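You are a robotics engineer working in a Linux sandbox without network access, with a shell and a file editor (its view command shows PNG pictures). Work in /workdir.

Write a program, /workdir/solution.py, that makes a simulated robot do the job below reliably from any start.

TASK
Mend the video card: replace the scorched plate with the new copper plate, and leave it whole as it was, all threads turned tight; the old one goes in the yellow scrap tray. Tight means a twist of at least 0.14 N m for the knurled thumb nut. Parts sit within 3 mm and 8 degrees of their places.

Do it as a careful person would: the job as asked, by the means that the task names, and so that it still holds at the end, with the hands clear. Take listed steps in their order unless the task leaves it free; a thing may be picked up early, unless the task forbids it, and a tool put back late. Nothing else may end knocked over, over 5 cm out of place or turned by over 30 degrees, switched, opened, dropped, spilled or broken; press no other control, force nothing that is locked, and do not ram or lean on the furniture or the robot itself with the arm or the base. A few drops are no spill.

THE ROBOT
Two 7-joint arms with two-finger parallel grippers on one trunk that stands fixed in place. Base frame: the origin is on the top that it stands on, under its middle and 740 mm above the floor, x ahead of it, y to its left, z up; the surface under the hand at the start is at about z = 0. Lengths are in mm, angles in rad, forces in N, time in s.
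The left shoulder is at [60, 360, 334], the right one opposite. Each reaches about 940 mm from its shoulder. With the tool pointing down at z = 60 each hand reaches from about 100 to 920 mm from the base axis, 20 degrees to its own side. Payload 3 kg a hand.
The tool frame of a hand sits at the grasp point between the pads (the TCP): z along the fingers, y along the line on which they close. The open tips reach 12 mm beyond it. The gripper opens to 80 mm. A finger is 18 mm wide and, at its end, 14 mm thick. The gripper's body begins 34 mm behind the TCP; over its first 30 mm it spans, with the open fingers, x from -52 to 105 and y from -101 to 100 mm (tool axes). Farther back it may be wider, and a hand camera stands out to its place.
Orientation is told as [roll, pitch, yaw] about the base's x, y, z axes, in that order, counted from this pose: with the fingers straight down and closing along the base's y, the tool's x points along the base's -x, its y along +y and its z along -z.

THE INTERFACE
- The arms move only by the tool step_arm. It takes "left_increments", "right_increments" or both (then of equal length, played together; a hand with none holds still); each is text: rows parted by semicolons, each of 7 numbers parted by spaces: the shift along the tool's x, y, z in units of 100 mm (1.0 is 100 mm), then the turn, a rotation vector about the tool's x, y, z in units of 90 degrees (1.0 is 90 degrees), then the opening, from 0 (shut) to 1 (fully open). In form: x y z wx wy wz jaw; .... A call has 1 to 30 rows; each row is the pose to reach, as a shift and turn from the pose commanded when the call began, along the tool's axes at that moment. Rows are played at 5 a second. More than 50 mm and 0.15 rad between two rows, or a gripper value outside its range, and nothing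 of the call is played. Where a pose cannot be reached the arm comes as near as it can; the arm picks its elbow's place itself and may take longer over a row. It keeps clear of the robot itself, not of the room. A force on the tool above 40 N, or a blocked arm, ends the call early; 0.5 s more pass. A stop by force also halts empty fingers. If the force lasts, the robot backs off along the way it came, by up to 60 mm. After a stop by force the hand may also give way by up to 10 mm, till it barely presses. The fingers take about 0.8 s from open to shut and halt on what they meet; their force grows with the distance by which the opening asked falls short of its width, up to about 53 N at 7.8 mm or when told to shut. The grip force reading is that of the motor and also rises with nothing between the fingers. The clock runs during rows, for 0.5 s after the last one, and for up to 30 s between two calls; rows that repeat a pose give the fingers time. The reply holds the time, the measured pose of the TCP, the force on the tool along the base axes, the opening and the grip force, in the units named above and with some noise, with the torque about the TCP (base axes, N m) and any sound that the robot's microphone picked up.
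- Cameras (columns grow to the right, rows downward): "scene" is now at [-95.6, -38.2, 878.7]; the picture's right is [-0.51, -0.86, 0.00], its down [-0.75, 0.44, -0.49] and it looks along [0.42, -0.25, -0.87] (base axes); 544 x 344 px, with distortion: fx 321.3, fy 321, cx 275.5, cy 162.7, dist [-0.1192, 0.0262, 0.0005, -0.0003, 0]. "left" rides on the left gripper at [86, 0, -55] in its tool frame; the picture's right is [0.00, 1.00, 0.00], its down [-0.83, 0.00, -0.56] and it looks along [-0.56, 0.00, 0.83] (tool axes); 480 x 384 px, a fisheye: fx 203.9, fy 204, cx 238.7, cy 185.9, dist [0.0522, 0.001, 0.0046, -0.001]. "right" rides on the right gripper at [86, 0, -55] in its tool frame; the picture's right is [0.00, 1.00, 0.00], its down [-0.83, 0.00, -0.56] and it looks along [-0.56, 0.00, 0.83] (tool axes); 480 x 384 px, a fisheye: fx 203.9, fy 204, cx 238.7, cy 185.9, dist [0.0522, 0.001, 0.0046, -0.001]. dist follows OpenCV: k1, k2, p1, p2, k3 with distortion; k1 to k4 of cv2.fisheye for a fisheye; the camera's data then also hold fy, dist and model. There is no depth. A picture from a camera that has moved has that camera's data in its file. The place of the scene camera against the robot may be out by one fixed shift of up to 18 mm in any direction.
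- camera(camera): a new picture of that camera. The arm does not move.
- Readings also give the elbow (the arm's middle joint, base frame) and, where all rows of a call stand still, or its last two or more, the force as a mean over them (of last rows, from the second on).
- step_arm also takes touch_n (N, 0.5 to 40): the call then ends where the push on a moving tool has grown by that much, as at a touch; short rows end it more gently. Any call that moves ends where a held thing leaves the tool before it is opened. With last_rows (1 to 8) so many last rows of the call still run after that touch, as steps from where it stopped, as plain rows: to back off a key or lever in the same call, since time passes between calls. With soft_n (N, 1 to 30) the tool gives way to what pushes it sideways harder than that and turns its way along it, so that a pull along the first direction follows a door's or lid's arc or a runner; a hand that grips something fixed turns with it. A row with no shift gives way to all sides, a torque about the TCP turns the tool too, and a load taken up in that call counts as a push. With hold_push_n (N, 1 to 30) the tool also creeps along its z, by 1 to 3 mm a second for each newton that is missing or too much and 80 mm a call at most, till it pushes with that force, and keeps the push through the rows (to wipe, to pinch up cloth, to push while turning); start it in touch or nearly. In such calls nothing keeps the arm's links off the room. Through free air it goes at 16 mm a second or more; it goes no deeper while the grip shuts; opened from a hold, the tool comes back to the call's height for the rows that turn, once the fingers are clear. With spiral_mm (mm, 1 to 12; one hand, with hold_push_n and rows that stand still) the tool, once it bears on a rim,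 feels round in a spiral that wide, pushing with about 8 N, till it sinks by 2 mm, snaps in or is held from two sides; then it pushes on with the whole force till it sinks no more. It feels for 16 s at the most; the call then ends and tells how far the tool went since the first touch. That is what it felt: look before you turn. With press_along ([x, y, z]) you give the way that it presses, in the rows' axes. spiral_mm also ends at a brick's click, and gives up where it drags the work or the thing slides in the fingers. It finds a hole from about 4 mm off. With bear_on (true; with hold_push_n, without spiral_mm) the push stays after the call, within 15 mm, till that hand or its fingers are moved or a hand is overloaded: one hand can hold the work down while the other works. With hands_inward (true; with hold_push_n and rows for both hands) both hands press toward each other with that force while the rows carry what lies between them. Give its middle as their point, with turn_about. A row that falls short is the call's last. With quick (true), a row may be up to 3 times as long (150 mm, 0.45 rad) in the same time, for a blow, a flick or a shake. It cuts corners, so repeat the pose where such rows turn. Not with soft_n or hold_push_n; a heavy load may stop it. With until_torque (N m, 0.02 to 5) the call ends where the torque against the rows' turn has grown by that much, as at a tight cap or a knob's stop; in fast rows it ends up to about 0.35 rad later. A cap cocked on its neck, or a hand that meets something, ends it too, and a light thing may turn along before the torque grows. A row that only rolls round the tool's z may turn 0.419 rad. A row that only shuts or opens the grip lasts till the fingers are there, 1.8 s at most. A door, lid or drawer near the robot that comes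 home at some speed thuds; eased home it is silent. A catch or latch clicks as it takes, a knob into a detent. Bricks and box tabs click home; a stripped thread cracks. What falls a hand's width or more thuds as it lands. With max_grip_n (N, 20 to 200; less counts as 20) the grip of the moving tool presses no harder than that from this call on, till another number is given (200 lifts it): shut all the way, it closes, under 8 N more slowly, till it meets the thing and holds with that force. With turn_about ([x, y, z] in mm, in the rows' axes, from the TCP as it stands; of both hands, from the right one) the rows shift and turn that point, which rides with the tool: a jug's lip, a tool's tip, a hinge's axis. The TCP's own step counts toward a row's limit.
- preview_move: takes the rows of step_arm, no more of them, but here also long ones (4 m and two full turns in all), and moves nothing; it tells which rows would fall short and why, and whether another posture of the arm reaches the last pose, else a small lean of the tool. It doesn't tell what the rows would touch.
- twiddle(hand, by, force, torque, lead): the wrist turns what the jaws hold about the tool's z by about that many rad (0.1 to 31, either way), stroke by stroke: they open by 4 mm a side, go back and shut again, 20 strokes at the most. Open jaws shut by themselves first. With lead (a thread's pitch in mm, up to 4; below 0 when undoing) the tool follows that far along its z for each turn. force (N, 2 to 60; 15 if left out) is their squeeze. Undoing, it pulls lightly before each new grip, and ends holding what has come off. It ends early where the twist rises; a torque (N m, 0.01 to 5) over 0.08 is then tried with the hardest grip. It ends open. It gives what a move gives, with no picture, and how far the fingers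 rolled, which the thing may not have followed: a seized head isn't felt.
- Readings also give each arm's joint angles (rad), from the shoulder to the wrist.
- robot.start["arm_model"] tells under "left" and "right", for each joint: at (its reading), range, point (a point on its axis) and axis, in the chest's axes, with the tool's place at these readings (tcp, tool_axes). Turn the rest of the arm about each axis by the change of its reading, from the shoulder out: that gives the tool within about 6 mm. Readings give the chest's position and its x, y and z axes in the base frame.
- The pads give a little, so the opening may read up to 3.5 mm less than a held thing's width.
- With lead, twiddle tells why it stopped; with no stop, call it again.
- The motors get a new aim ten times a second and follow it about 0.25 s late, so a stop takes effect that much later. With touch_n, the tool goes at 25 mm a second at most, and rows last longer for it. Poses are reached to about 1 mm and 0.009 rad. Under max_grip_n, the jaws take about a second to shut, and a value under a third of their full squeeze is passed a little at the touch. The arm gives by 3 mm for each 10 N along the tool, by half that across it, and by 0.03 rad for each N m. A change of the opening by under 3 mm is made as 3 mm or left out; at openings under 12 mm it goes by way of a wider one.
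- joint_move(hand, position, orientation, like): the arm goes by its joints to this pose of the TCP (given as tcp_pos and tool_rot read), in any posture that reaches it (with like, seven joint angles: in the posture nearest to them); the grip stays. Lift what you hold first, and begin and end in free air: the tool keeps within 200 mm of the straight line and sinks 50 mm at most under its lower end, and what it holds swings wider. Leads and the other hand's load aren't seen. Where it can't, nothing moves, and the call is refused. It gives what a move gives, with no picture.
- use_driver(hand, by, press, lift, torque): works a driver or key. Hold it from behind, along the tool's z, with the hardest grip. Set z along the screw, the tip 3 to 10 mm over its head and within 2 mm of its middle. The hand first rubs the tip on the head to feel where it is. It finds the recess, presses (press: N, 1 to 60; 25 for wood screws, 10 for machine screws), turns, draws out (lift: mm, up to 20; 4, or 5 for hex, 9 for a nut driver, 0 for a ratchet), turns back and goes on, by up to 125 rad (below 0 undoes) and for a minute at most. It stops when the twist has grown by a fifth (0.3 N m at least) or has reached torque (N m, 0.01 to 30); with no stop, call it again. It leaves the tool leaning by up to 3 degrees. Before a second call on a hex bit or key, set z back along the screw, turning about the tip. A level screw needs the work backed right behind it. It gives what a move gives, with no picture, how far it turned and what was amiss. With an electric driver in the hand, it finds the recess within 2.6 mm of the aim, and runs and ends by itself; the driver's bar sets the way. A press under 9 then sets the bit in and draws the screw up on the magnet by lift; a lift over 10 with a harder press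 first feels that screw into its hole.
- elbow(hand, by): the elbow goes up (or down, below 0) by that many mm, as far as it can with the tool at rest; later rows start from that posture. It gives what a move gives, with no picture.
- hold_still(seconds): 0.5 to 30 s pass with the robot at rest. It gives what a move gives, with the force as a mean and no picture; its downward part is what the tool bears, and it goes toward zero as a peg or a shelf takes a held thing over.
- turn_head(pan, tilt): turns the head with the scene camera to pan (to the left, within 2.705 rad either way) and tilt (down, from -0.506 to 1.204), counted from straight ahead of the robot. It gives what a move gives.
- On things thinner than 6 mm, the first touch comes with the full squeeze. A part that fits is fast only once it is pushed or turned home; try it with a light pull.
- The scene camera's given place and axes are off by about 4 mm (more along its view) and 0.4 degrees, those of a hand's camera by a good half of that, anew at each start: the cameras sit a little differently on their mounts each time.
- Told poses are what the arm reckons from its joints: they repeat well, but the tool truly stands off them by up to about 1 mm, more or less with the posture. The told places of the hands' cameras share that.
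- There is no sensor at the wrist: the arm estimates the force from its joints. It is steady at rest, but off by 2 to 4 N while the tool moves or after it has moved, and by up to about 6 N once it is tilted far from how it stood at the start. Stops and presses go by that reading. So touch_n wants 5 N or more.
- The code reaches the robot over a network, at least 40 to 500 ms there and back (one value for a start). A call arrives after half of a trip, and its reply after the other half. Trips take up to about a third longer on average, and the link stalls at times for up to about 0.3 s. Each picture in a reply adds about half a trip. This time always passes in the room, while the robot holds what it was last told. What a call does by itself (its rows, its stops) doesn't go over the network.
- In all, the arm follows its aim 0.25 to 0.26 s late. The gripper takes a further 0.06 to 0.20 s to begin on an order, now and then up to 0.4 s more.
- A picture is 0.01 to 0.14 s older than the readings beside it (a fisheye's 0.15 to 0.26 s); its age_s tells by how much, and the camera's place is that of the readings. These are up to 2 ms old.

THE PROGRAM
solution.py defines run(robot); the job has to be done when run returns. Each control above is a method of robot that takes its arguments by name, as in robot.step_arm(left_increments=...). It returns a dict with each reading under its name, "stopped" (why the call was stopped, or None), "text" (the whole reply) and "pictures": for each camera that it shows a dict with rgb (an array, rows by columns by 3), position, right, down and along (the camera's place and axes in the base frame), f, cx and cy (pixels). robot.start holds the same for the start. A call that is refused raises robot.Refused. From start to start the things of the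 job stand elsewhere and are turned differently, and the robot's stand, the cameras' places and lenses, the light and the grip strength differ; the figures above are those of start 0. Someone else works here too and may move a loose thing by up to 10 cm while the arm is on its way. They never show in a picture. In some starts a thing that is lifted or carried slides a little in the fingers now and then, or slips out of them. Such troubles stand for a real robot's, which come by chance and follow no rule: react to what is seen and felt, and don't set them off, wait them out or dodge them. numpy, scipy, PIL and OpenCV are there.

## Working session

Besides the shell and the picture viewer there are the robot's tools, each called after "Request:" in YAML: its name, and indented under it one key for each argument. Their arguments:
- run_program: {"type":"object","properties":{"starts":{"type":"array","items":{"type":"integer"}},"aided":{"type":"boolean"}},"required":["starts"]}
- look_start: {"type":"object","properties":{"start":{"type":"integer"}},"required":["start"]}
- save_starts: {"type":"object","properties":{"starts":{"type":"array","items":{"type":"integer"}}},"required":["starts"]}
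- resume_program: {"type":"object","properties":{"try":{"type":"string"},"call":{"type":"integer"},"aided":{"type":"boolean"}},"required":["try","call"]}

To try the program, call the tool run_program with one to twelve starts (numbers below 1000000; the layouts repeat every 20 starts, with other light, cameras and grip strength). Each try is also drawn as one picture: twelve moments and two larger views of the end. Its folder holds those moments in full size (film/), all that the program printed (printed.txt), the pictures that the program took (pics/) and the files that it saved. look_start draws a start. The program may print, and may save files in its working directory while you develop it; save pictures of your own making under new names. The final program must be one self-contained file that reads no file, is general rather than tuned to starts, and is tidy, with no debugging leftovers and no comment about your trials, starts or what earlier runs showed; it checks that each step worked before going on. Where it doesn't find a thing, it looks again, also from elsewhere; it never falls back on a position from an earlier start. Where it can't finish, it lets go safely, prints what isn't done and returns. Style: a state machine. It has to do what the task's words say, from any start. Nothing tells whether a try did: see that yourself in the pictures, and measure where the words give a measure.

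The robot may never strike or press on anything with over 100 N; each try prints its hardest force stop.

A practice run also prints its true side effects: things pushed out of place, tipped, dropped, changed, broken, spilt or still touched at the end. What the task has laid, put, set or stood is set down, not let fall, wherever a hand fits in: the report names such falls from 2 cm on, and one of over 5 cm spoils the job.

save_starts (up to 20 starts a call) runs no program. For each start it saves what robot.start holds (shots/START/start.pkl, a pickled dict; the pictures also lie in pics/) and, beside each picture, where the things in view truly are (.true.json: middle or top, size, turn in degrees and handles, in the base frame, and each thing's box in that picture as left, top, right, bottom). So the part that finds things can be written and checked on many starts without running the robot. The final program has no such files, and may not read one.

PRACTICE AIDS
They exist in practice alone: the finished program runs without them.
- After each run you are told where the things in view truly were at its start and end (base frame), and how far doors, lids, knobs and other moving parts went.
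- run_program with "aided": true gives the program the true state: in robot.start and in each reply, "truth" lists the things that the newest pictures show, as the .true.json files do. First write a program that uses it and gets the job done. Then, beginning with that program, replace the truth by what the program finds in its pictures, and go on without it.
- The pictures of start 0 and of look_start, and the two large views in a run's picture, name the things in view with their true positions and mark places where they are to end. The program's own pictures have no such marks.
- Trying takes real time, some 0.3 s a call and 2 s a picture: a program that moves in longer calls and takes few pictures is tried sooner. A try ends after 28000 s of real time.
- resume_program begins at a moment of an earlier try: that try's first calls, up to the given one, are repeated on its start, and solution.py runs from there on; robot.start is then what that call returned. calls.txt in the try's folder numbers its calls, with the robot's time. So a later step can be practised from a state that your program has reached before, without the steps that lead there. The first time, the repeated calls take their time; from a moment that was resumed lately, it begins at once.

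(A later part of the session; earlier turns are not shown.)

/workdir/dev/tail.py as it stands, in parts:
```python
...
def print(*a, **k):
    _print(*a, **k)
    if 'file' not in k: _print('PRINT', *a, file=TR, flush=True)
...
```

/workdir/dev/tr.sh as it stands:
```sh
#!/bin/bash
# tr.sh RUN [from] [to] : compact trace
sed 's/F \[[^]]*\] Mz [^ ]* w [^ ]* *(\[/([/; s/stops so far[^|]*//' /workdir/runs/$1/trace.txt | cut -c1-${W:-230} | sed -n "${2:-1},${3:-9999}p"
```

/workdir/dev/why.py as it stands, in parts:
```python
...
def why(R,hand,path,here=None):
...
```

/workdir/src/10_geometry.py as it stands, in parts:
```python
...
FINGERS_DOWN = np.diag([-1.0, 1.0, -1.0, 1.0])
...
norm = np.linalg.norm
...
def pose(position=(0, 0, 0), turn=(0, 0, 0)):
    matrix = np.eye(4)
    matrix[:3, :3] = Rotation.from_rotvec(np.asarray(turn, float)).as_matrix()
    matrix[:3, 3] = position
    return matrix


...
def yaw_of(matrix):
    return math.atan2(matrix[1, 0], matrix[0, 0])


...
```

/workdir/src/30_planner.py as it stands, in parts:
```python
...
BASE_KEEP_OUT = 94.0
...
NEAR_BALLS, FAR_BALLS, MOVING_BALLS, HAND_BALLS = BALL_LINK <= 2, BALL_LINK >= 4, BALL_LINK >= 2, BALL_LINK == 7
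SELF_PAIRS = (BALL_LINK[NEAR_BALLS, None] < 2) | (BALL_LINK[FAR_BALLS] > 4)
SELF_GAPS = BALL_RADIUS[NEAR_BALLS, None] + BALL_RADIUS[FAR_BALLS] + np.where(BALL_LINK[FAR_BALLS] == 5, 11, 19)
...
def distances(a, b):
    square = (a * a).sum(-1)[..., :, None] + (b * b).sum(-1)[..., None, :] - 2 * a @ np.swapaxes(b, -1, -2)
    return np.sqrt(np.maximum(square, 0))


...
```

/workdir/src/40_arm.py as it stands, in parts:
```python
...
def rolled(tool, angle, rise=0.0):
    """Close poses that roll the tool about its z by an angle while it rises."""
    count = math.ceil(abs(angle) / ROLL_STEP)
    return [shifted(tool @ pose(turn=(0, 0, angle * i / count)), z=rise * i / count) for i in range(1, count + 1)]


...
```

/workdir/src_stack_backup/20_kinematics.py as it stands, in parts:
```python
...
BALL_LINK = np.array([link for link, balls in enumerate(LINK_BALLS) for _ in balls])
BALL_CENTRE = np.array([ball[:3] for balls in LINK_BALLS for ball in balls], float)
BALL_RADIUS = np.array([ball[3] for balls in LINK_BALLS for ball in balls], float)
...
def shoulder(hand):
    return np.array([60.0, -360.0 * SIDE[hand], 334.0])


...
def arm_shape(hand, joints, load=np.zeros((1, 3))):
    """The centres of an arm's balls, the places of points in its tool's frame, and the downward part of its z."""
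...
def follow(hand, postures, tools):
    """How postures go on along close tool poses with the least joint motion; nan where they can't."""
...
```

```bash
cd /workdir; cat > dev/t28.py <<'EOF'
exec(open("/workdir/dev/why.py").read().split("if __name__")[0])
def tool(p,r): return pose(p,Rotation.from_euler('xyz',r).as_rotvec())@FINGERS_DOWN
def terms(hand,q):
    balls=arm_shape(hand,q)[0]; out=[]
    col=np.maximum(norm(balls[:,:2]-shoulder(hand)[:2],axis=-1)-BASE_KEEP_OUT,balls[:,2]-190)-BALL_RADIUS
    for k in np.argsort(np.where(MOVING_BALLS,col,999))[:3]: out.append('col L%d%s z%.0f %.0f'%(BALL_LINK[k],BALL_CENTRE[k].astype(int),balls[k,2],col[k]))
    own=distances(balls[NEAR_BALLS],balls[FAR_BALLS])-SELF_GAPS; own[~SELF_PAIRS]=999
    for k in np.argsort(own,axis=None)[:3]:
        i,j=np.unravel_index(k,own.shape); out.append('own L%d%s-L%d%s %.0f'%(BALL_LINK[NEAR_BALLS][i],BALL_CENTRE[NEAR_BALLS][i].astype(int),BALL_LINK[FAR_BALLS][j],BALL_CENTRE[FAR_BALLS][j].astype(int),own[i,j]))
    return ' | '.join(out)
if __name__=='__main__' and sys.argv[0].endswith('t28.py'):
  q=[-2.253,-0.276,1.522,2.794,-2.464,-0.452,1.127]
  path=[tool([256,-471.2,114.8],[0,0,.655]),tool([246,-465.5,98],[0,0,.655]),tool([246,-465.5,74.6],[0,0,.655]),tool([246,-465.5,68],[0,0,.655])]
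  for c in follow('right',[q],path)[0]: print(c,terms('right',c))
  print()
  q=[-2.25,-0.264,1.529,2.789,-2.494,-0.443,0.773]; t=tool([245.3,-465.8,68.4],[0,0,1.049]); R=rolled(t,-3.93)
  path=[tool([246,-465.5,98],[0,0,1.049]),t]+R+R[::-1]+[t]
  for p,c in zip(path,follow('right',[q],path)[0]): print('%.2f'%yaw_of(p@FINGERS_DOWN),c,terms('right',c))
  print()
  for q,y in (([-1.244,0.126,1.723,2.796,2.787,-0.384,1.993],1.958),([-1.23,0.138,1.71,2.798,2.763,-0.386,1.751],2.227)):
    path=[tool([245.5,-294,z],[0,0,y]) for z in (96,80,68)]
    for c in follow('right',[q],path)[0]: print(c,terms('right',c))
EOF
OMP_NUM_THREADS=1 python3 dev/t28.py; grep -h "blocked\|preview" runs/025*/trace.txt runs/023*/trace.txt | cut -c1-250 | wc -l;  grep  "blocked" runs/025*/trace.txt runs/023*/trace.txt | cut -c1-150
```

```text
[-2.25 -0.28  1.52  2.79 -2.46 -0.45  1.13] col L7[  0  72 -82] z197 36 | col L7[  0  72 -65] z180 36 | col L7[  0  36 -82] z197 68 | own L1[ 0  0 80]-L5[ 88 -10   0] 32 | own L1[ 0  0 80]-L5[88 35  0] 32 | own L1[ 0  0 80]-L4[  0  90 -55] 44
[-2.39 -0.24  1.64  2.83 -2.43 -0.38  1.07] col L7[  0  72 -82] z180 25 | col L7[  0  72 -65] z163 25 | col L7[  0  36 -82] z180 56 | own L1[ 0  0 80]-L5[88 35  0] 23 | own L1[ 0  0 80]-L4[  0  90 -55] 25 | own L1[ 0  0 80]-L4[  0  85 -95] 27
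[-2.73 -0.24  1.95  2.86 -2.27 -0.29  0.87] col L7[  0  72 -65] z140 25 | col L7[  0  72 -82] z157 25 | col L7[  0  36 -82] z157 56 | own L1[ 0  0 80]-L4[  0  90 -55] 2 | own L1[ 0  0 80]-L4[  0  85 -95] 5 | own L1[ 0  0 80]-L4[ 0 80  0] 18
[-2.83 -0.24  2.03  2.87 -2.21 -0.27  0.79] col L7[  0  72 -65] z133 25 | col L7[  0  72 -82] z150 25 | col L7[  0  36 -82] z150 56 | own L1[ 0  0 80]-L4[  0  90 -55] -5 | own L1[ 0  0 80]-L4[  0  85 -95] -1 | own L1[ 0  0 80]-L4[ 0 80  0] 14

1.05 [-2.4  -0.23  1.66  2.83 -2.46 -0.37  0.71] col L7[  0  72 -65] z163 17 | col L7[  0  72 -82] z180 17 | col L7[  0  36 -65] z163 53 | own L1[ 0  0 80]-L5[88 35  0] 23 | own L1[ 0  0 80]-L5[ 88 -10   0] 28 | own L1[ 0  0 80]-L4[  0  90 -55] 29
1.05 [-2.84 -0.24  2.05  2.87 -2.24 -0.27  0.42] col L7[  0  72 -65] z133 16 | col L7[  0  72 -82] z150 16 | col L7[  0  36 -65] z133 52 | own L1[ 0  0 80]-L4[  0  90 -55] -1 | own L1[ 0  0 80]-L4[  0  85 -95] 2 | own L1[ 0  0 80]-L4[ 0 80  0] 17
1.44 [-2.86 -0.23  2.07  2.86 -2.26 -0.26  0.06] col L7[  0  72 -82] z150 24 | col L7[  0  72 -65] z133 24 | col L7[  0  36 -82] z150 56 | own L1[ 0  0 80]-L4[  0  90 -55] 3 | own L1[ 0  0 80]-L4[  0  85 -95] 6 | own L1[ 0  0 80]-L4[ 0 80  0] 20
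1.84 [-2.86 -0.23  2.07  2.86 -2.26 -0.26 -0.34] col L7[  0  72 -82] z150 45 | col L7[  0  72 -65] z133 45 | col L7[  0  36 -82] z150 65 | own L1[ 0  0 80]-L4[  0  90 -55] 3 | own L1[ 0  0 80]-L4[  0  85 -95] 6 | own L1[ 0  0 80]-L4[ 0 80  0] 20
2.23 [-2.86 -0.23  2.07  2.86 -2.26 -0.26 -0.73] col L4[ 0 80  0] z275 68 | col L5[ 88 -10   0] z265 71 | col L7[  0  72 -82] z150 72 | own L1[ 0  0 80]-L4[  0  90 -55] 3 | own L1[ 0  0 80]-L4[  0  85 -95] 6 | own L1[ 0  0 80]-L4[ 0 80  0] 20
2.62 [-2.86 -0.23  2.07  2.86 -2.26 -0.26 -1.12] col L4[ 0 80  0] z275 68 | col L5[ 88 -10   0] z265 71 | col L5[88 35  0] z310 72 | own L1[ 0  0 80]-L4[  0  90 -55] 3 | own L1[ 0  0 80]-L4[  0  85 -95] 6 | own L1[ 0  0 80]-L4[ 0 80  0] 20
3.01 [-2.86 -0.23  2.07  2.86 -2.26 -0.26 -1.52] col L4[ 0 80  0] z275 68 | col L5[ 88 -10   0] z265 71 | col L5[88 35  0] z310 72 | own L1[ 0  0 80]-L4[  0  90 -55] 3 | own L1[ 0  0 80]-L4[  0  85 -95] 6 | own L1[ 0  0 80]-L4[ 0 80  0] 20
-2.88 [-2.86 -0.23  2.07  2.86 -2.26 -0.26 -1.91] col L7[  0 -72 -65] z133 45 | col L7[  0 -72 -82] z150 45 | col L7[  0 -36 -65] z133 65 | own L1[ 0  0 80]-L4[  0  90 -55] 3 | own L1[ 0  0 80]-L4[  0  85 -95] 6 | own L1[ 0  0 80]-L4[ 0 80  0] 20
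-2.48 [-2.86 -0.23  2.07  2.86 -2.26 -0.26 -2.3 ] col L7[  0 -72 -65] z133 24 | col L7[  0 -72 -82] z150 24 | col L7[  0 -36 -82] z150 56 | own L1[ 0  0 80]-L4[  0  90 -55] 3 | own L1[ 0  0 80]-L4[  0  85 -95] 6 | own L1[ 0  0 80]-L4[ 0 80  0] 20
-2.09 [-2.86 -0.23  2.07  2.86 -2.26 -0.26 -2.69] col L7[  0 -72 -82] z150 16 | col L7[  0 -72 -65] z133 16 | col L7[  0 -36 -82] z150 52 | own L1[ 0  0 80]-L4[  0  90 -55] 3 | own L1[ 0  0 80]-L4[  0  85 -95] 6 | own L1[ 0  0 80]-L4[ 0 80  0] 20
-1.70 [-2.86 -0.23  2.07  2.86 -2.26 -0.26 -3.09] col L7[  0 -72 -82] z150 24 | col L7[  0 -72 -65] z133 24 | col L7[  0 -36 -82] z150 56 | own L1[ 0  0 80]-L4[  0  90 -55] 3 | own L1[ 0  0 80]-L4[  0  85 -95] 6 | own L1[ 0  0 80]-L4[ 0 80  0] 20
-1.30 [-2.86 -0.23  2.07  2.86 -2.26 -0.26 -3.48] col L7[  0 -72 -82] z150 45 | col L7[  0 -72 -65] z133 45 | col L7[ 87   0 -63] z131 48 | own L1[ 0  0 80]-L4[  0  90 -55] 3 | own L1[ 0  0 80]-L4[  0  85 -95] 6 | own L1[ 0  0 80]-L4[ 0 80  0] 20
-1.30 [-2.86 -0.23  2.07  2.86 -2.26 -0.26 -3.48] col L7[  0 -72 -65] z133 45 | col L7[  0 -72 -82] z150 45 | col L7[ 87   0 -63] z131 48 | own L1[ 0  0 80]-L4[  0  90 -55] 3 | own L1[ 0  0 80]-L4[  0  85 -95] 6 | own L1[ 0  0 80]-L4[ 0 80  0] 20
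-1.70 [-2.77 -0.25  1.96  2.89 -2.15 -0.28 -3.22] col L7[  0 -72 -82] z150 24 | col L7[  0 -72 -65] z133 24 | col L4[ 0 80  0] z275 53 | own L1[ 0  0 80]-L4[  0  90 -55] -15 | own L1[ 0  0 80]-L4[  0  85 -95] -11 | own L1[ 0  0 80]-L4[ 0 80  0] 4
-2.09 [-2.69 -0.29  1.86  2.92 -2.03 -0.31 -2.96] col L7[  0 -72 -65] z133 16 | col L7[  0 -72 -82] z150 16 | col L4[ 0 80  0] z275 38 | own L1[ 0  0 80]-L4[  0  90 -55] -32 | own L1[ 0  0 80]-L4[  0  85 -95] -26 | own L1[ 0  0 80]-L4[ 0 80  0] -10
-2.48 [-2.61 -0.35  1.78  2.94 -1.91 -0.36 -2.69] col L7[  0 -72 -65] z133 24 | col L7[  0 -72 -82] z150 24 | col L4[ 0 80  0] z275 35 | own L1[ 0  0 80]-L4[  0  90 -55] -47 | own L1[ 0  0 80]-L4[  0  85 -95] -40 | own L1[ 0  0 80]-L4[ 0 80  0] -22
-2.88 [-2.55 -0.42  1.73  2.97 -1.8  -0.43 -2.38] col L4[ 0 55  0] z275 35 | col L4[ 0 80  0] z275 35 | col L7[  0 -72 -65] z133 45 | own L1[ 0  0 80]-L4[  0  90 -55] -58 | own L1[ 0  0 80]-L4[  0  85 -95] -49 | own L1[ 0  0 80]-L4[ 0 80  0] -30
3.01 [-2.51 -0.5   1.71  2.98 -1.73 -0.5  -2.04] col L4[ 0 55  0] z275 35 | col L4[ 0 80  0] z275 35 | col L5[  0   0 -15] z275 68 | own L1[ 0  0 80]-L4[  0  90 -55] -63 | own L1[ 0  0 80]-L4[  0  85 -95] -54 | own L1[ 0  0 80]-L4[ 0 80  0] -34
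2.62 [-2.49 -0.56  1.71  2.98 -1.69 -0.56 -1.67] col L4[ 0 55  0] z275 35 | col L4[ 0 80  0] z275 35 | col L5[  0   0 -15] z275 66 | own L1[ 0  0 80]-L4[  0  90 -55] -66 | own L1[ 0  0 80]-L4[  0  85 -95] -56 | own L1[ 0  0 80]-L4[ 0 80  0] -35
2.23 [-2.48 -0.58  1.71  2.98 -1.68 -0.58 -1.28] col L4[ 0 55  0] z275 35 | col L4[ 0 80  0] z275 35 | col L5[  0   0 -15] z275 66 | own L1[ 0  0 80]-L4[  0  90 -55] -66 | own L1[ 0  0 80]-L4[  0  85 -95] -57 | own L1[ 0  0 80]-L4[ 0 80  0] -36
1.84 [-2.48 -0.58  1.71  2.98 -1.68 -0.57 -0.89] col L4[ 0 55  0] z275 35 | col L4[ 0 80  0] z275 35 | col L7[  0  72 -65] z133 45 | own L1[ 0  0 80]-L4[  0  90 -55] -66 | own L1[ 0  0 80]-L4[  0  85 -95] -56 | own L1[ 0  0 80]-L4[ 0 80  0] -36
1.44 [-2.48 -0.58  1.71  2.98 -1.68 -0.57 -0.5 ] col L7[  0  72 -65] z133 24 | col L7[  0  72 -82] z150 24 | col L4[ 0 55  0] z275 35 | own L1[ 0  0 80]-L4[  0  90 -55] -66 | own L1[ 0  0 80]-L4[  0  85 -95] -56 | own L1[ 0  0 80]-L4[ 0 80  0] -36
1.05 [-2.48 -0.58  1.71  2.98 -1.68 -0.57 -0.1 ] col L7[  0  72 -65] z133 16 | col L7[  0  72 -82] z150 16 | col L4[ 0 55  0] z275 35 | own L1[ 0  0 80]-L4[  0  90 -55] -66 | own L1[ 0  0 80]-L4[  0  85 -95] -56 | own L1[ 0  0 80]-L4[ 0 80  0] -36

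[-0.91  0.12  1.4   2.84  2.73 -0.31  2.07] col L7[  0  72 -65] z161 0 | col L7[  0  72 -82] z178 0 | col L7[  0  36 -65] z161 36 | own L1[ 0  0 80]-L5[88 35  0] 7 | own L1[ 0  0 80]-L5[ 88 -10   0] 13 | own L0[   0    0 -170]-L7[  0  72 -65] 17
[-0.38  0.13  0.87  2.83  2.73 -0.25  2.08] col L7[  0  72 -65] z145 0 | col L7[  0  72 -82] z162 0 | col L7[  0  36 -65] z145 36 | own L0[   0    0 -170]-L7[  0  72 -82] 17 | own L0[   0    0 -170]-L7[  0  72 -65] 18 | own L0[   0    0 -120]-L7[  0  72 -82] 27
[-0.06  0.15  0.55  2.82  2.74 -0.2   2.07] col L7[  0  72 -82] z150 0 | col L7[  0  72 -65] z133 0 | col L7[  0  36 -82] z150 36 | own L0[   0    0 -170]-L7[  0  72 -82] 18 | own L0[   0    0 -170]-L7[  0  72 -65] 21 | own L0[   0    0 -120]-L7[  0  72 -82] 32
[-0.92  0.13  1.42  2.84  2.71 -0.31  1.83] col L7[  0  72 -65] z161 5 | col L7[  0  72 -82] z178 5 | col L7[  0  36 -65] z161 38 | own L1[ 0  0 80]-L5[88 35  0] 6 | own L1[ 0  0 80]-L5[ 88 -10   0] 13 | own L0[   0    0 -170]-L7[  0  72 -65] 22
[-0.61  0.16  1.17  2.86  2.53 -0.26  2.07] col L7[  0  72 -82] z162 5 | col L7[  0  72 -65] z145 5 | col L7[  0  36 -82] z162 38 | own L0[   0    0 -170]-L7[  0  72 -82] 22 | own L1[ 0  0 80]-L5[88 35  0] 23 | own L0[   0    0 -170]-L7[  0  72 -65] 24
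[-0.25  0.16  0.82  2.86  2.53 -0.21  2.08] col L7[  0  72 -65] z133 5 | col L7[  0  72 -82] z150 5 | col L7[  0  36 -65] z133 38 | own L0[   0    0 -170]-L7[  0  72 -82] 23 | own L0[   0    0 -170]-L7[  0  72 -65] 26 | own L0[   0    0 -120]-L7[  0  72 -82] 37
33
runs/025_start13/trace.txt:   #65 t94 r rows12  [245.0, -465.5, 68.1] [0.003, 0.002, 2.063] F [-0.5, -0.9, -0.2] Mz -0.1 w 31.9  stops so far: 1 | sto
runs/025_start13/trace.txt:   #104 t152 r rows9 {'touch_n': 7} [246.0, -465.5, 74.6] [0.0, -0.002, 0.656] F [-0.2, 0.1, 1.3] Mz -0.09 w 38.0  stops so
runs/023_start0/trace.txt:   #374 t729 r rows13 {'touch_n': 5.0} [245.7, -280.6, 78.4] [-0.002, 0.003, 1.576] F [-1.4, -1.6, -0.6] Mz -0.21 w 57.1  st
runs/023_start0/trace.txt:   #375 t730 r rows3 {'hold_push_n': 5.0, 'spiral_mm': 3} [245.9, -280.3, 74.9] [0.003, 0.005, 1.574] F [-3.3, -0.8, -2.3] M
```

```bash
cd /workdir; cat dev/x_base.py; W=260 dev/tr.sh 025_start6 224 234; echo ...;  W=260 dev/tr.sh 025_start6 258 296
```

```text
import re
def _undo(self):
    def prev(arm,tag,lead,tools):
        rows=densify([arm.aim,*lead],400,1.5)
        t=self.robot.r.preview_move(**{arm.hand+'_increments':rows_text(arm.aim,[(x,0.64) for x in rows+tools])})['text']
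        m=re.search(r'\(row (\d+): (.*?);',t)
        k=int(m.group(1))-len(rows)-1 if m else None
        c=follow(arm.hand,[arm.joints],densify([arm.aim,*lead],30,.3)+tools)[0][-len(tools):]
        s=self.room.slack(arm.hand,c); h=self.room.hand_slack(tools)
        trace('PREV',tag,'first bad',k,m and m.group(2),'| model',int((s>0).cumprod().sum()),'hand',int((h>0).cumprod().sum()))
        return k
    self.room.low={}
    for hand,axis,angles in (('right',(60,360),(-20,-45,-65,-80,-95,-110)),):
        self.use(hand); arm=self.arm
        for th in np.radians(angles):
            for name,turn in (('end+',math.pi/2),('end-',-math.pi/2),('back',math.pi),('diag',0.75*math.pi),('diag-',-0.75*math.pi)):
                at=lambda r,z: level(axis[0]+r*math.cos(th),axis[1]+r*math.sin(th),z,th+turn)@FINGERS_DOWN
                top=at_height(at(0,0),130); top[:2,3]=(190,130)
                try: arm.get_ready([(0,[top],None)])
                except Trouble as e: trace('NOWAY',name,th); continue
                for z in (27,70):
                    prev(arm,'%s th%.0f %s z%d (r=220-5k)'%(hand,math.degrees(th),name,z),[at(220,130),at(220,z)],[at(220-5*k,z) for k in range(26)])
    raise SystemError
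Job.undo_nut=_undo
Job.calibrate_closely=lambda s,v: s.shroud.place
== FIT_NEW_PLATE copper plate left t360
  plans 12 1.3s [ 0.99 -0.21  0.24  2.98  0.46  1.    0.19] slack 3.0
   #185 t363 l joint_move  [145.4, 50.5, 108.6] [-0.145, 0.29, -1.903] ([1.11, -0.028, 0.206, 2.758, -0.045, 0.731, -0.527], 'dev 0.02') 
   #186 t365 l joint_move  [83.9, 163.1, 115.2] [0.0, 0.648, -0.635] ([1.038, -0.215, 0.182, 2.981, 0.447, 0.991, 0.204], 'dev 0.06') 
   #188 t367 l rows7  [77.7, 213.3, 55.7] [-0.002, 0.648, -0.64] F [-1.1, -2.3, -0.4] Mz -0.19 w 51.1  
   #189 picture 25 copper [77.0, 213.0, 16.0] y-127.0 t0
  fit NEW_PLATE 1 [ 77.9 212.9  19.    0.    0.   53.4] q0.00 moved [ 0. -0.  0. -0. -0. -0.]
PRINT Trouble at "fit the copper plate": the copper plate is not where it was.
== RECOVER copper plate left t367
   #190 t369 l rows3  [77.6, 213.3, 55.7] [-0.002, 0.648, -0.64] F [-1.0, -2.1, -0.6] Mz -0.18 w 62.1  
   #191 t371 l rows4  [80.7, 189.3, 114.9] [0.0, 0.648, -0.64] F [-1.1, -0.7, -2.5] Mz -0.15 w 62.1  
...
   #215 t401 l rows3  [38.2, 62.0, 170.6] [0.002, -0.002, -2.985] F [1.3, 0.5, 0.5] Mz -0.01 w 80.0  
   #216 picture 27 copper [77.0, 213.0, 16.0] y-127.0 t0
  fit NEW_PLATE 2 [ 77.1  213.23  16.78   6.06  -2.08  53.34] q0.86 moved [-0.23  0.83 -2.22  4.36 -4.37  1.25]
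  fit NEW_PLATE 2 [185.59 162.78  -2.35  18.08  13.66 -37.21] q0.09 moved [ 14.36  -0.13 -21.35  18.08  13.66 -37.21]
  fit NEW_PLATE 2 [ 77.09 213.23  16.76   5.92  -1.98  53.36] q0.85 moved [-3.45 -5.88 10.76  4.28 -4.23  1.27]
  fit NEW_PLATE 2 [193.1  173.18 -15.15 -11.19  17.08 -33.96] q0.10 moved [ 15.2   10.28 -21.15 -11.19  17.08 -33.96]
  fit NEW_PLATE 2 [214.35 182.03  -5.33  22.99  -8.55 -11.83] q0.07 moved [ 16.45  -0.88 -11.33  22.99  -8.55 -11.83]
  fit NEW_PLATE 2 [ 53.79 236.81   2.58   5.06 -14.68  53.55] q0.25 moved [  2.02  -1.67  -3.42  -1.83 -14.85   1.72]
== FIT_NEW_PLATE copper plate left t401
  plans 15 1.5s [ 0.26 -0.48  1.16  2.95  0.77  1.15  0.03] slack 3.0
   #217 t406 l joint_move  [47.3, 66.1, 231.8] [-0.002, 0.037, -2.775] ([0.883, -0.92, 0.852, 2.922, 0.707, 1.07, -1.684], 'dev 0.04') 
   #218 t407 l joint_move  [71.3, 84.7, 288.6] [0.021, 0.08, -2.533] ([1.004, -0.991, 0.576, 2.894, 0.422, 1.201, -1.356], 'dev 0.01') 
   #219 t409 l joint_move  [111.9, 112.6, 332.0] [0.063, 0.123, -2.264] ([1.147, -1.028, 0.276, 2.864, 0.103, 1.307, -1.005], 'dev 0.01') 
   #220 t410 l joint_move  [167.5, 145.9, 356.2] [0.124, 0.15, -1.967] ([1.265, -1.07, -0.005, 2.84, -0.199, 1.407, -0.677], 'dev 0.02') 
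   #221 t411 l joint_move  [135.4, 92.2, 355.1] [0.211, -0.026, -1.494] ([1.105, -1.002, 0.278, 2.819, 0.035, 1.232, -0.236], 'dev 0.01') 
   #222 t413 l joint_move  [108.1, 39.4, 335.5] [0.155, -0.199, -1.037] ([0.942, -0.93, 0.555, 2.796, 0.265, 1.059, 0.195], 'dev 0.01') 
   #223 t414 l joint_move  [119.8, 91.0, 201.0] [0.145, 0.197, -0.815] ([0.62, -0.691, 0.834, 2.878, 0.504, 1.096, 0.124], 'dev 0.03') 
   #224 t415 l joint_move  [83.3, 160.0, 115.2] [0.094, 0.573, -0.585] ([0.274, -0.464, 1.14, 2.957, 0.763, 1.14, 0.047], 'dev 0.02') 
   #225 preview left hand would fall short: row 2, 3, 4 (row 2: the arm would meet the robot's body; short by 3.0 mm and 0.0 rad; another posture of the arm reaches the last pose)
   #226 t416 l joint_move  [83.4, 159.9, 115.2] [0.095, 0.571, -0.586] ([0.276, -0.466, 1.138, 2.958, 0.763, 1.14, 0.047], 'dev 0.02') 
   #227 preview left hand would fall short: row 2, 3, 4 (row 2: the arm would meet the robot's body; short by 3.0 mm and 0.0 rad; another posture of the arm reaches the last pose)
   #228 t417 l joint_move  [83.3, 159.6, 114.5] [0.101, 0.653, -0.583] ([0.185, -0.372, 1.168, 2.918, 0.684, 1.159, 0.066], 'dev 0.03') 
   #229 preview left hand would fall short: row 2, 3, 4 (row 2: the arm would meet the robot's body; short by 3.0 mm and 0.0 rad; another posture of the arm reaches the last pose)
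   #230 t418 l joint_move  [83.8, 159.8, 115.0] [0.094, 0.571, -0.586] ([0.278, -0.463, 1.136, 2.958, 0.759, 1.136, 0.047], 'dev 0.03') 
   #231 preview left hand would fall short: row 2, 3, 4 (row 2: the arm would meet the robot's body; short by 3.0 mm and 0.0 rad; another posture of the arm reaches the last pose)
   #232 t419 l joint_move  [83.6, 159.7, 115.2] [0.098, 0.656, -0.58] ([0.01, -0.62, 1.396, 2.89, 0.874, 1.34, -0.096], 'dev 0.06') 
   #233 preview left hand would fall short: row 2, 3 (row 2: the arm would meet the robot's body; short by 3.0 mm and 0.0 rad; another posture of the arm reaches the last pose)
  plans 3 0.2s [ 0.11 -1.13  1.48  2.98  1.15  1.67 -0.29] slack 3.0
   #234 t421 l joint_move  [79.5, 178.9, 116.1] [0.12, 0.627, -0.567] ([0.08, -0.805, 1.403, 2.943, 0.976, 1.45, -0.157], 'dev 0.07') 
   #235 t422 l joint_move  [79.8, 189.9, 115.5] [0.089, 0.573, -0.593] ([0.129, -1.045, 1.442, 2.99, 1.115, 1.602, -0.26], 'dev 0.08') 
   #236 preview left hand would fall short: row 2, 3, 4 (row 2: the arm would meet the robot's body; short by 4.0 mm and 0.0 rad; another posture of the arm reaches the last pose)
   #237 t424 l joint_move  [122.1, 134.9, 144.3] [0.077, 0.499, -0.33] ([0.023, -0.792, 1.244, 2.89, 0.962, 1.398, 0.014], 'dev 0.04') 
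   #238 t424 l joint_move  [80.0, 190.0, 115.1] [0.1, 0.656, -0.581] ([0.12, -0.656, 1.309, 2.978, 0.885, 1.347, -0.122], 'dev 0.01') 
   #239 preview left hand would fall short: row 2, 3, 4 (row 2: the arm would meet the robot's body; short by 4.0 mm and 0.0 rad; another posture of the arm reaches the last pose)
   #240 t426 l joint_move  [79.8, 189.3, 114.8] [0.099, 0.715, -0.578] ([0.002, -0.682, 1.403, 2.937, 0.894, 1.422, -0.171], 'dev 0.07') 
   #241 preview left hand would fall short: row 2, 3, 4 (row 2: the arm would meet the robot's body; short by 4.0 mm and 0.0 rad; another posture of the arm reaches the last pose)
PRINT Trouble at "fit the copper plate": the arm found no way.
== RECOVER copper plate left t426
   #242 t427 l rows3  [80.0, 189.4, 114.6] [0.103, 0.724, -0.576] F [-0.3, -2.3, -2.2] Mz -0.19 w 80.0  
```

```bash
cd /workdir; wc -l src/*; cat src/10_geometry* src/20_kinematics*
```

```text
  108 src/10_geometry.py
  149 src/20_kinematics.py
  221 src/30_planner.py
  173 src/40_arm.py
  256 src/50_vision.py
  206 src/55_things.py
  264 src/60_handling.py
  407 src/70_job.py
 1784 total
"""Mends a video card: swaps the scorched plate under its cooler for the new copper plate.

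Lengths are in mm, angles in rad, forces in N. A pose is a 4 x 4 matrix in the base frame.
"""
import contextlib
import copy
import dataclasses
import enum
import itertools
import math

import cv2
import numpy as np
from scipy.sparse.csgraph import dijkstra
from scipy.spatial.transform import Rotation

# ----------------------------------------------------------------------------- geometry

FINGERS_DOWN = np.diag([-1.0, 1.0, -1.0, 1.0])
inv = np.linalg.inv
norm = np.linalg.norm


def wrap(angle, period=2 * math.pi):
    return (angle + period / 2) % period - period / 2


def pose(position=(0, 0, 0), turn=(0, 0, 0)):
    matrix = np.eye(4)
    matrix[:3, :3] = Rotation.from_rotvec(np.asarray(turn, float)).as_matrix()
    matrix[:3, 3] = position
    return matrix


def level(x, y, z=0.0, yaw=0.0):
    return pose((x, y, z), (0, 0, yaw))


def shifted(matrix, x=0.0, y=0.0, z=0.0):
    return level(x, y, z) @ matrix


def at_height(matrix, z):
    return shifted(matrix, z=z - matrix[2, 3])


def yaw_of(matrix):
    return math.atan2(matrix[1, 0], matrix[0, 0])


def tilt_of(matrix):
    return math.acos(min(1.0, abs(matrix[2, 2])))


def turn_of(matrix):
    return Rotation.from_matrix(matrix[:3, :3]).as_rotvec()


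def carry(matrix, points):
    """Points given in the frame of a pose, in the frame that the pose is given in."""
    return np.asarray(points, float) @ matrix[:3, :3].T + matrix[:3, 3]


def carry_each(matrices, points):
    return np.array([carry(matrix, points) for matrix in matrices])


def gap(a, b):
    """Distance and angle between two poses."""
    between = inv(a) @ b
    return norm(between[:3, 3]), norm(turn_of(between))


def blend(a, b, share):
    between = inv(a) @ b
    return a @ pose(between[:3, 3] * share, turn_of(between) * share)


def densify(path, step, turn_step):
    """The poses after the first along a path, no more than a step apart."""
    poses = []
    for a, b in zip(path, path[1:]):
        distance, angle = gap(a, b)
        count = max(1, math.ceil(distance / step - 1e-6), math.ceil(angle / turn_step - 1e-6))
        poses += [blend(a, b, i / count) for i in range(1, count + 1)]
    return poses


def grid(xs, ys, z=0.0):
    return np.stack(np.broadcast_arrays(*np.meshgrid(xs, ys), z), -1)


class Box:
    """A solid block, given by the pose of the middle of its top and its size."""

    def __init__(self, top, size):
        self.half = np.array(size, float) / 2
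        self.to_box = inv(top @ level(0, 0, -self.half[2]))
        self.top = top[2, 3] + np.abs(top[2, :2]) @ self.half[:2]

    def distance(self, points):
        beyond = np.abs(carry(self.to_box, points)) - self.half
        return norm(np.maximum(beyond, 0), axis=-1) + np.minimum(beyond.max(-1), 0)

    def ground_distance(self, points):
        return norm(np.maximum(np.abs(carry(self.to_box, points)[..., :2]) - self.half[:2], 0), axis=-1)


# ----------------------------------------------------------------------------- the robot's shape

SIDE = {'right': 1.0, 'left': -1.0}
JOINT_OFFSETS = [(0, 0, 0), (0, 0, -1), (0, 316, 1), (82.5, 0, 1), (-82.5, 384, -1), (0, 0, 1), (88, 0, 1)]
JOINT_SIGNS = np.array([1, 1, 1, -1, 1, -1, 1])
TOOL_LENGTH = 207.0
JOINT_LOW = np.array([-2.862, -1.728, -2.862, 0.105, -2.862, -0.576, -3.648])
JOINT_HIGH = np.array([2.862, 1.728, 2.862, 3.037, 2.862, 3.124, 2.077])

# Balls (x, y, z, radius) that cover each link in its own frame; the last frame is the tool's.
LINK_BALLS = [
    [(0, -80, 0, 58), (0, -30, 0, 60), (0, -10, -60, 58), (0, 0, -120, 58), (0, 0, -170, 58)],
    [(0, 0, 30, 60), (0, 0, 80, 58), (0, -60, 15, 58), (0, -120, 0, 58), (0, -170, 0, 58)],
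    [(0, 0, -60, 55), (0, 0, -100, 58), (40, 25, -35, 55), (82, 60, 0, 55), (82, 20, 0, 55)],
    [(0, 0, 20, 55), (0, 0, 60, 55), (-40, 35, 25, 55), (-82, 95, 0, 58), (-82, 60, 0, 55)],
    [(0, 0, -220, 58), (0, 45, -180, 48), (0, 75, -135, 35), (0, 85, -95, 35), (0, 90, -55, 38),
     (0, 55, 0, 50), (0, 80, 0, 50)],
    [(0, 0, 0, 50), (0, 0, -15, 48), (45, 15, 0, 50), (88, 35, 0, 48), (88, -10, 0, 48)],
    [],
    [(0, 0, -130, 46), (87, 0, -63, 22), (70, 0, -90, 18), (45, 0, -115, 22)]
    + [(0, y, z, 31) for y in (-72, -36, 0, 36, 72) for z in (-82, -65)],
]
BALL_LINK = np.array([link for link, balls in enumerate(LINK_BALLS) for _ in balls])
BALL_CENTRE = np.array([ball[:3] for balls in LINK_BALLS for ball in balls], float)
BALL_RADIUS = np.array([ball[3] for balls in LINK_BALLS for ball in balls], float)


def other(hand):
    return 'left' if hand == 'right' else 'right'


def shoulder(hand):
    return np.array([60.0, -360.0 * SIDE[hand], 334.0])


def about_z(angle):
    cos, sin = np.cos(angle), np.sin(angle)
    matrix = np.zeros(np.shape(angle) + (3, 3))
    matrix[..., 0, 0], matrix[..., 0, 1], matrix[..., 1, 0], matrix[..., 1, 1] = cos, -sin, sin, cos
    matrix[..., 2, 2] = 1
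    return matrix


def about_x(quarters):
    return np.array([[1.0, 0, 0], [0, 1 - abs(quarters), -quarters], [0, quarters, 1 - abs(quarters)]])


def mirrored(hand, matrix):
    """The left arm is the right one's mirror image: turns a pose of the one into that of the other."""
    mirror = np.diag([1.0, SIDE[hand], 1.0, 1.0])
    return mirror @ matrix @ mirror


def link_frames(joints):
    """Origins and axes of the right arm's seven links and its tool, for any array of postures."""
    angles = np.asarray(joints, float) * JOINT_SIGNS + [0, 0, 0, 0, 0, math.pi, math.pi]
    origin = np.broadcast_to(shoulder('right'), angles.shape[:-1] + (3,))
    rotation = np.eye(3)
    origins, rotations = [], []
    for index, (across, along, quarters) in enumerate(JOINT_OFFSETS):
        origin = origin + rotation @ np.array([across, -along * quarters, 0.0])
        rotation = rotation @ about_x(quarters) @ about_z(angles[..., index])
        origins.append(origin)
        rotations.append(rotation)
    origins.append(origin + rotation[..., 2] * TOOL_LENGTH)
    return np.stack(origins, -2), np.stack(rotations + [rotation], -3)


def tool_pose(hand, joints):
    origins, rotations = link_frames(joints)
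    matrix = level(*origins[-1])
    matrix[:3, :3] = rotations[-1]
    return mirrored(hand, matrix)


def arm_shape(hand, joints, load=np.zeros((1, 3))):
    """The centres of an arm's balls, the places of points in its tool's frame, and the downward part of its z."""
    origins, rotations = link_frames(joints)
    side = (1, SIDE[hand], 1)
    balls = origins[..., BALL_LINK, :] + (rotations[..., BALL_LINK, :, :] * BALL_CENTRE[:, None, :]).sum(-1)
    points = origins[..., -1:, :] + (load * side) @ np.swapaxes(rotations[..., -1, :, :], -1, -2)
    return balls * side, points * side, -rotations[..., -1, 2, 2]


def postures_at(hand, tool, wrist_step=0.04):
    """The arm's postures that give a tool pose, swept over the last joint's range."""
    tool = mirrored(hand, tool)
    q7 = np.arange(JOINT_LOW[6], JOINT_HIGH[6], wrist_step)
    wrist = tool[:3, :3] @ about_z(-q7 - math.pi) @ about_x(-1)
    wrist_point = tool[:3, 3] - tool[:3, 2] * TOOL_LENGTH - 88 * wrist[..., 0]
    back = np.einsum('nij,ni->nj', wrist, shoulder('right') - wrist_point)
    upper, fore = math.hypot(316, 82.5), math.hypot(384, 82.5)
    cosine = (upper ** 2 + fore ** 2 - (back * back).sum(-1)) / (2 * upper * fore)
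    q4 = math.pi + math.atan2(82.5, 316) + math.atan2(82.5, 384) - np.arccos(np.clip(cosine, -1, 1))
    across = 82.5 - 82.5 * np.cos(q4) + 316 * np.sin(q4)
    along = -384 - 316 * np.cos(q4) - 82.5 * np.sin(q4)
    sine = back[:, 2] / across
    exists = (np.abs(cosine) < 1) & (np.abs(sine) < 1)
    first = np.arcsin(np.clip(sine, -1, 1))
    found = []
    for q5 in (first, wrap(math.pi - first)):
        q6 = np.arctan2(along, across * np.cos(q5)) - np.arctan2(back[:, 1], back[:, 0])
        rest = wrist @ about_z(-q6) @ about_x(-1) @ about_z(-q5) @ about_x(1) @ about_z(q4) @ about_x(-1)
        q2 = np.arccos(np.clip(rest[:, 2, 2], -1, 1))
        for sign in (1, -1):
            q1 = np.arctan2(sign * rest[:, 1, 2], sign * rest[:, 0, 2])
            q3 = np.arctan2(sign * rest[:, 2, 1], -sign * rest[:, 2, 0])
            bend = wrap(math.pi - q6 - 1.27) + 1.27
            found.append(np.stack([q1, sign * q2, q3, q4, q5, bend, q7], -1)[exists])
    found = np.concatenate(found)
    return found[((found > JOINT_LOW) & (found < JOINT_HIGH)).all(-1)]


def least_motion(jacobian, error):
    square = np.swapaxes(jacobian, 1, 2) @ jacobian + 1e-5 * np.eye(6)
    return (jacobian @ np.linalg.solve(square, error[..., None]))[..., 0]


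def follow(hand, postures, tools):
    """How postures go on along close tool poses with the least joint motion; nan where they can't."""
    joints = np.array(postures, float)
    course = np.full((len(joints), len(tools), 7), np.nan)
    alive = np.arange(len(joints))
    for index, tool in enumerate(mirrored(hand, np.array(tools))):
        moving = alive
        for _ in range(12):
            now = joints[moving]
            origins, rotations = link_frames(now)
            twist = tool[:3, :3] @ np.swapaxes(rotations[:, -1], 1, 2)
            turn = (twist[:, [2, 0, 1], [1, 2, 0]] - twist[:, [1, 2, 0], [2, 0, 1]]) / 2
            error = np.concatenate([(tool[:3, 3] - origins[:, -1]) / 1000, turn], -1)
            axes = rotations[:, :7, :, 2] * JOINT_SIGNS[:, None]
            jacobian = np.concatenate([np.cross(axes, origins[:, -1:] - origins[:, :7]) / 1000, axes], -1)
            step = least_motion(jacobian, error)
            stuck = ((now <= JOINT_LOW) & (step < 0)) | ((now >= JOINT_HIGH) & (step > 0))
            if stuck.any():
                step = least_motion(jacobian * ~stuck[..., None], error)
            size = np.abs(step).max(-1)
            joints[moving] = np.clip(now + step / np.maximum(size / 0.2, 1)[:, None], JOINT_LOW, JOINT_HIGH)
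            moving = moving[(size > 0.05) | (norm(error, axis=-1) > 0.02)]
            if not len(moving):
                break
        alive = np.setdiff1d(alive, moving)
        if not len(alive):
            break
        course[alive, index] = joints[alive]
    return course
```

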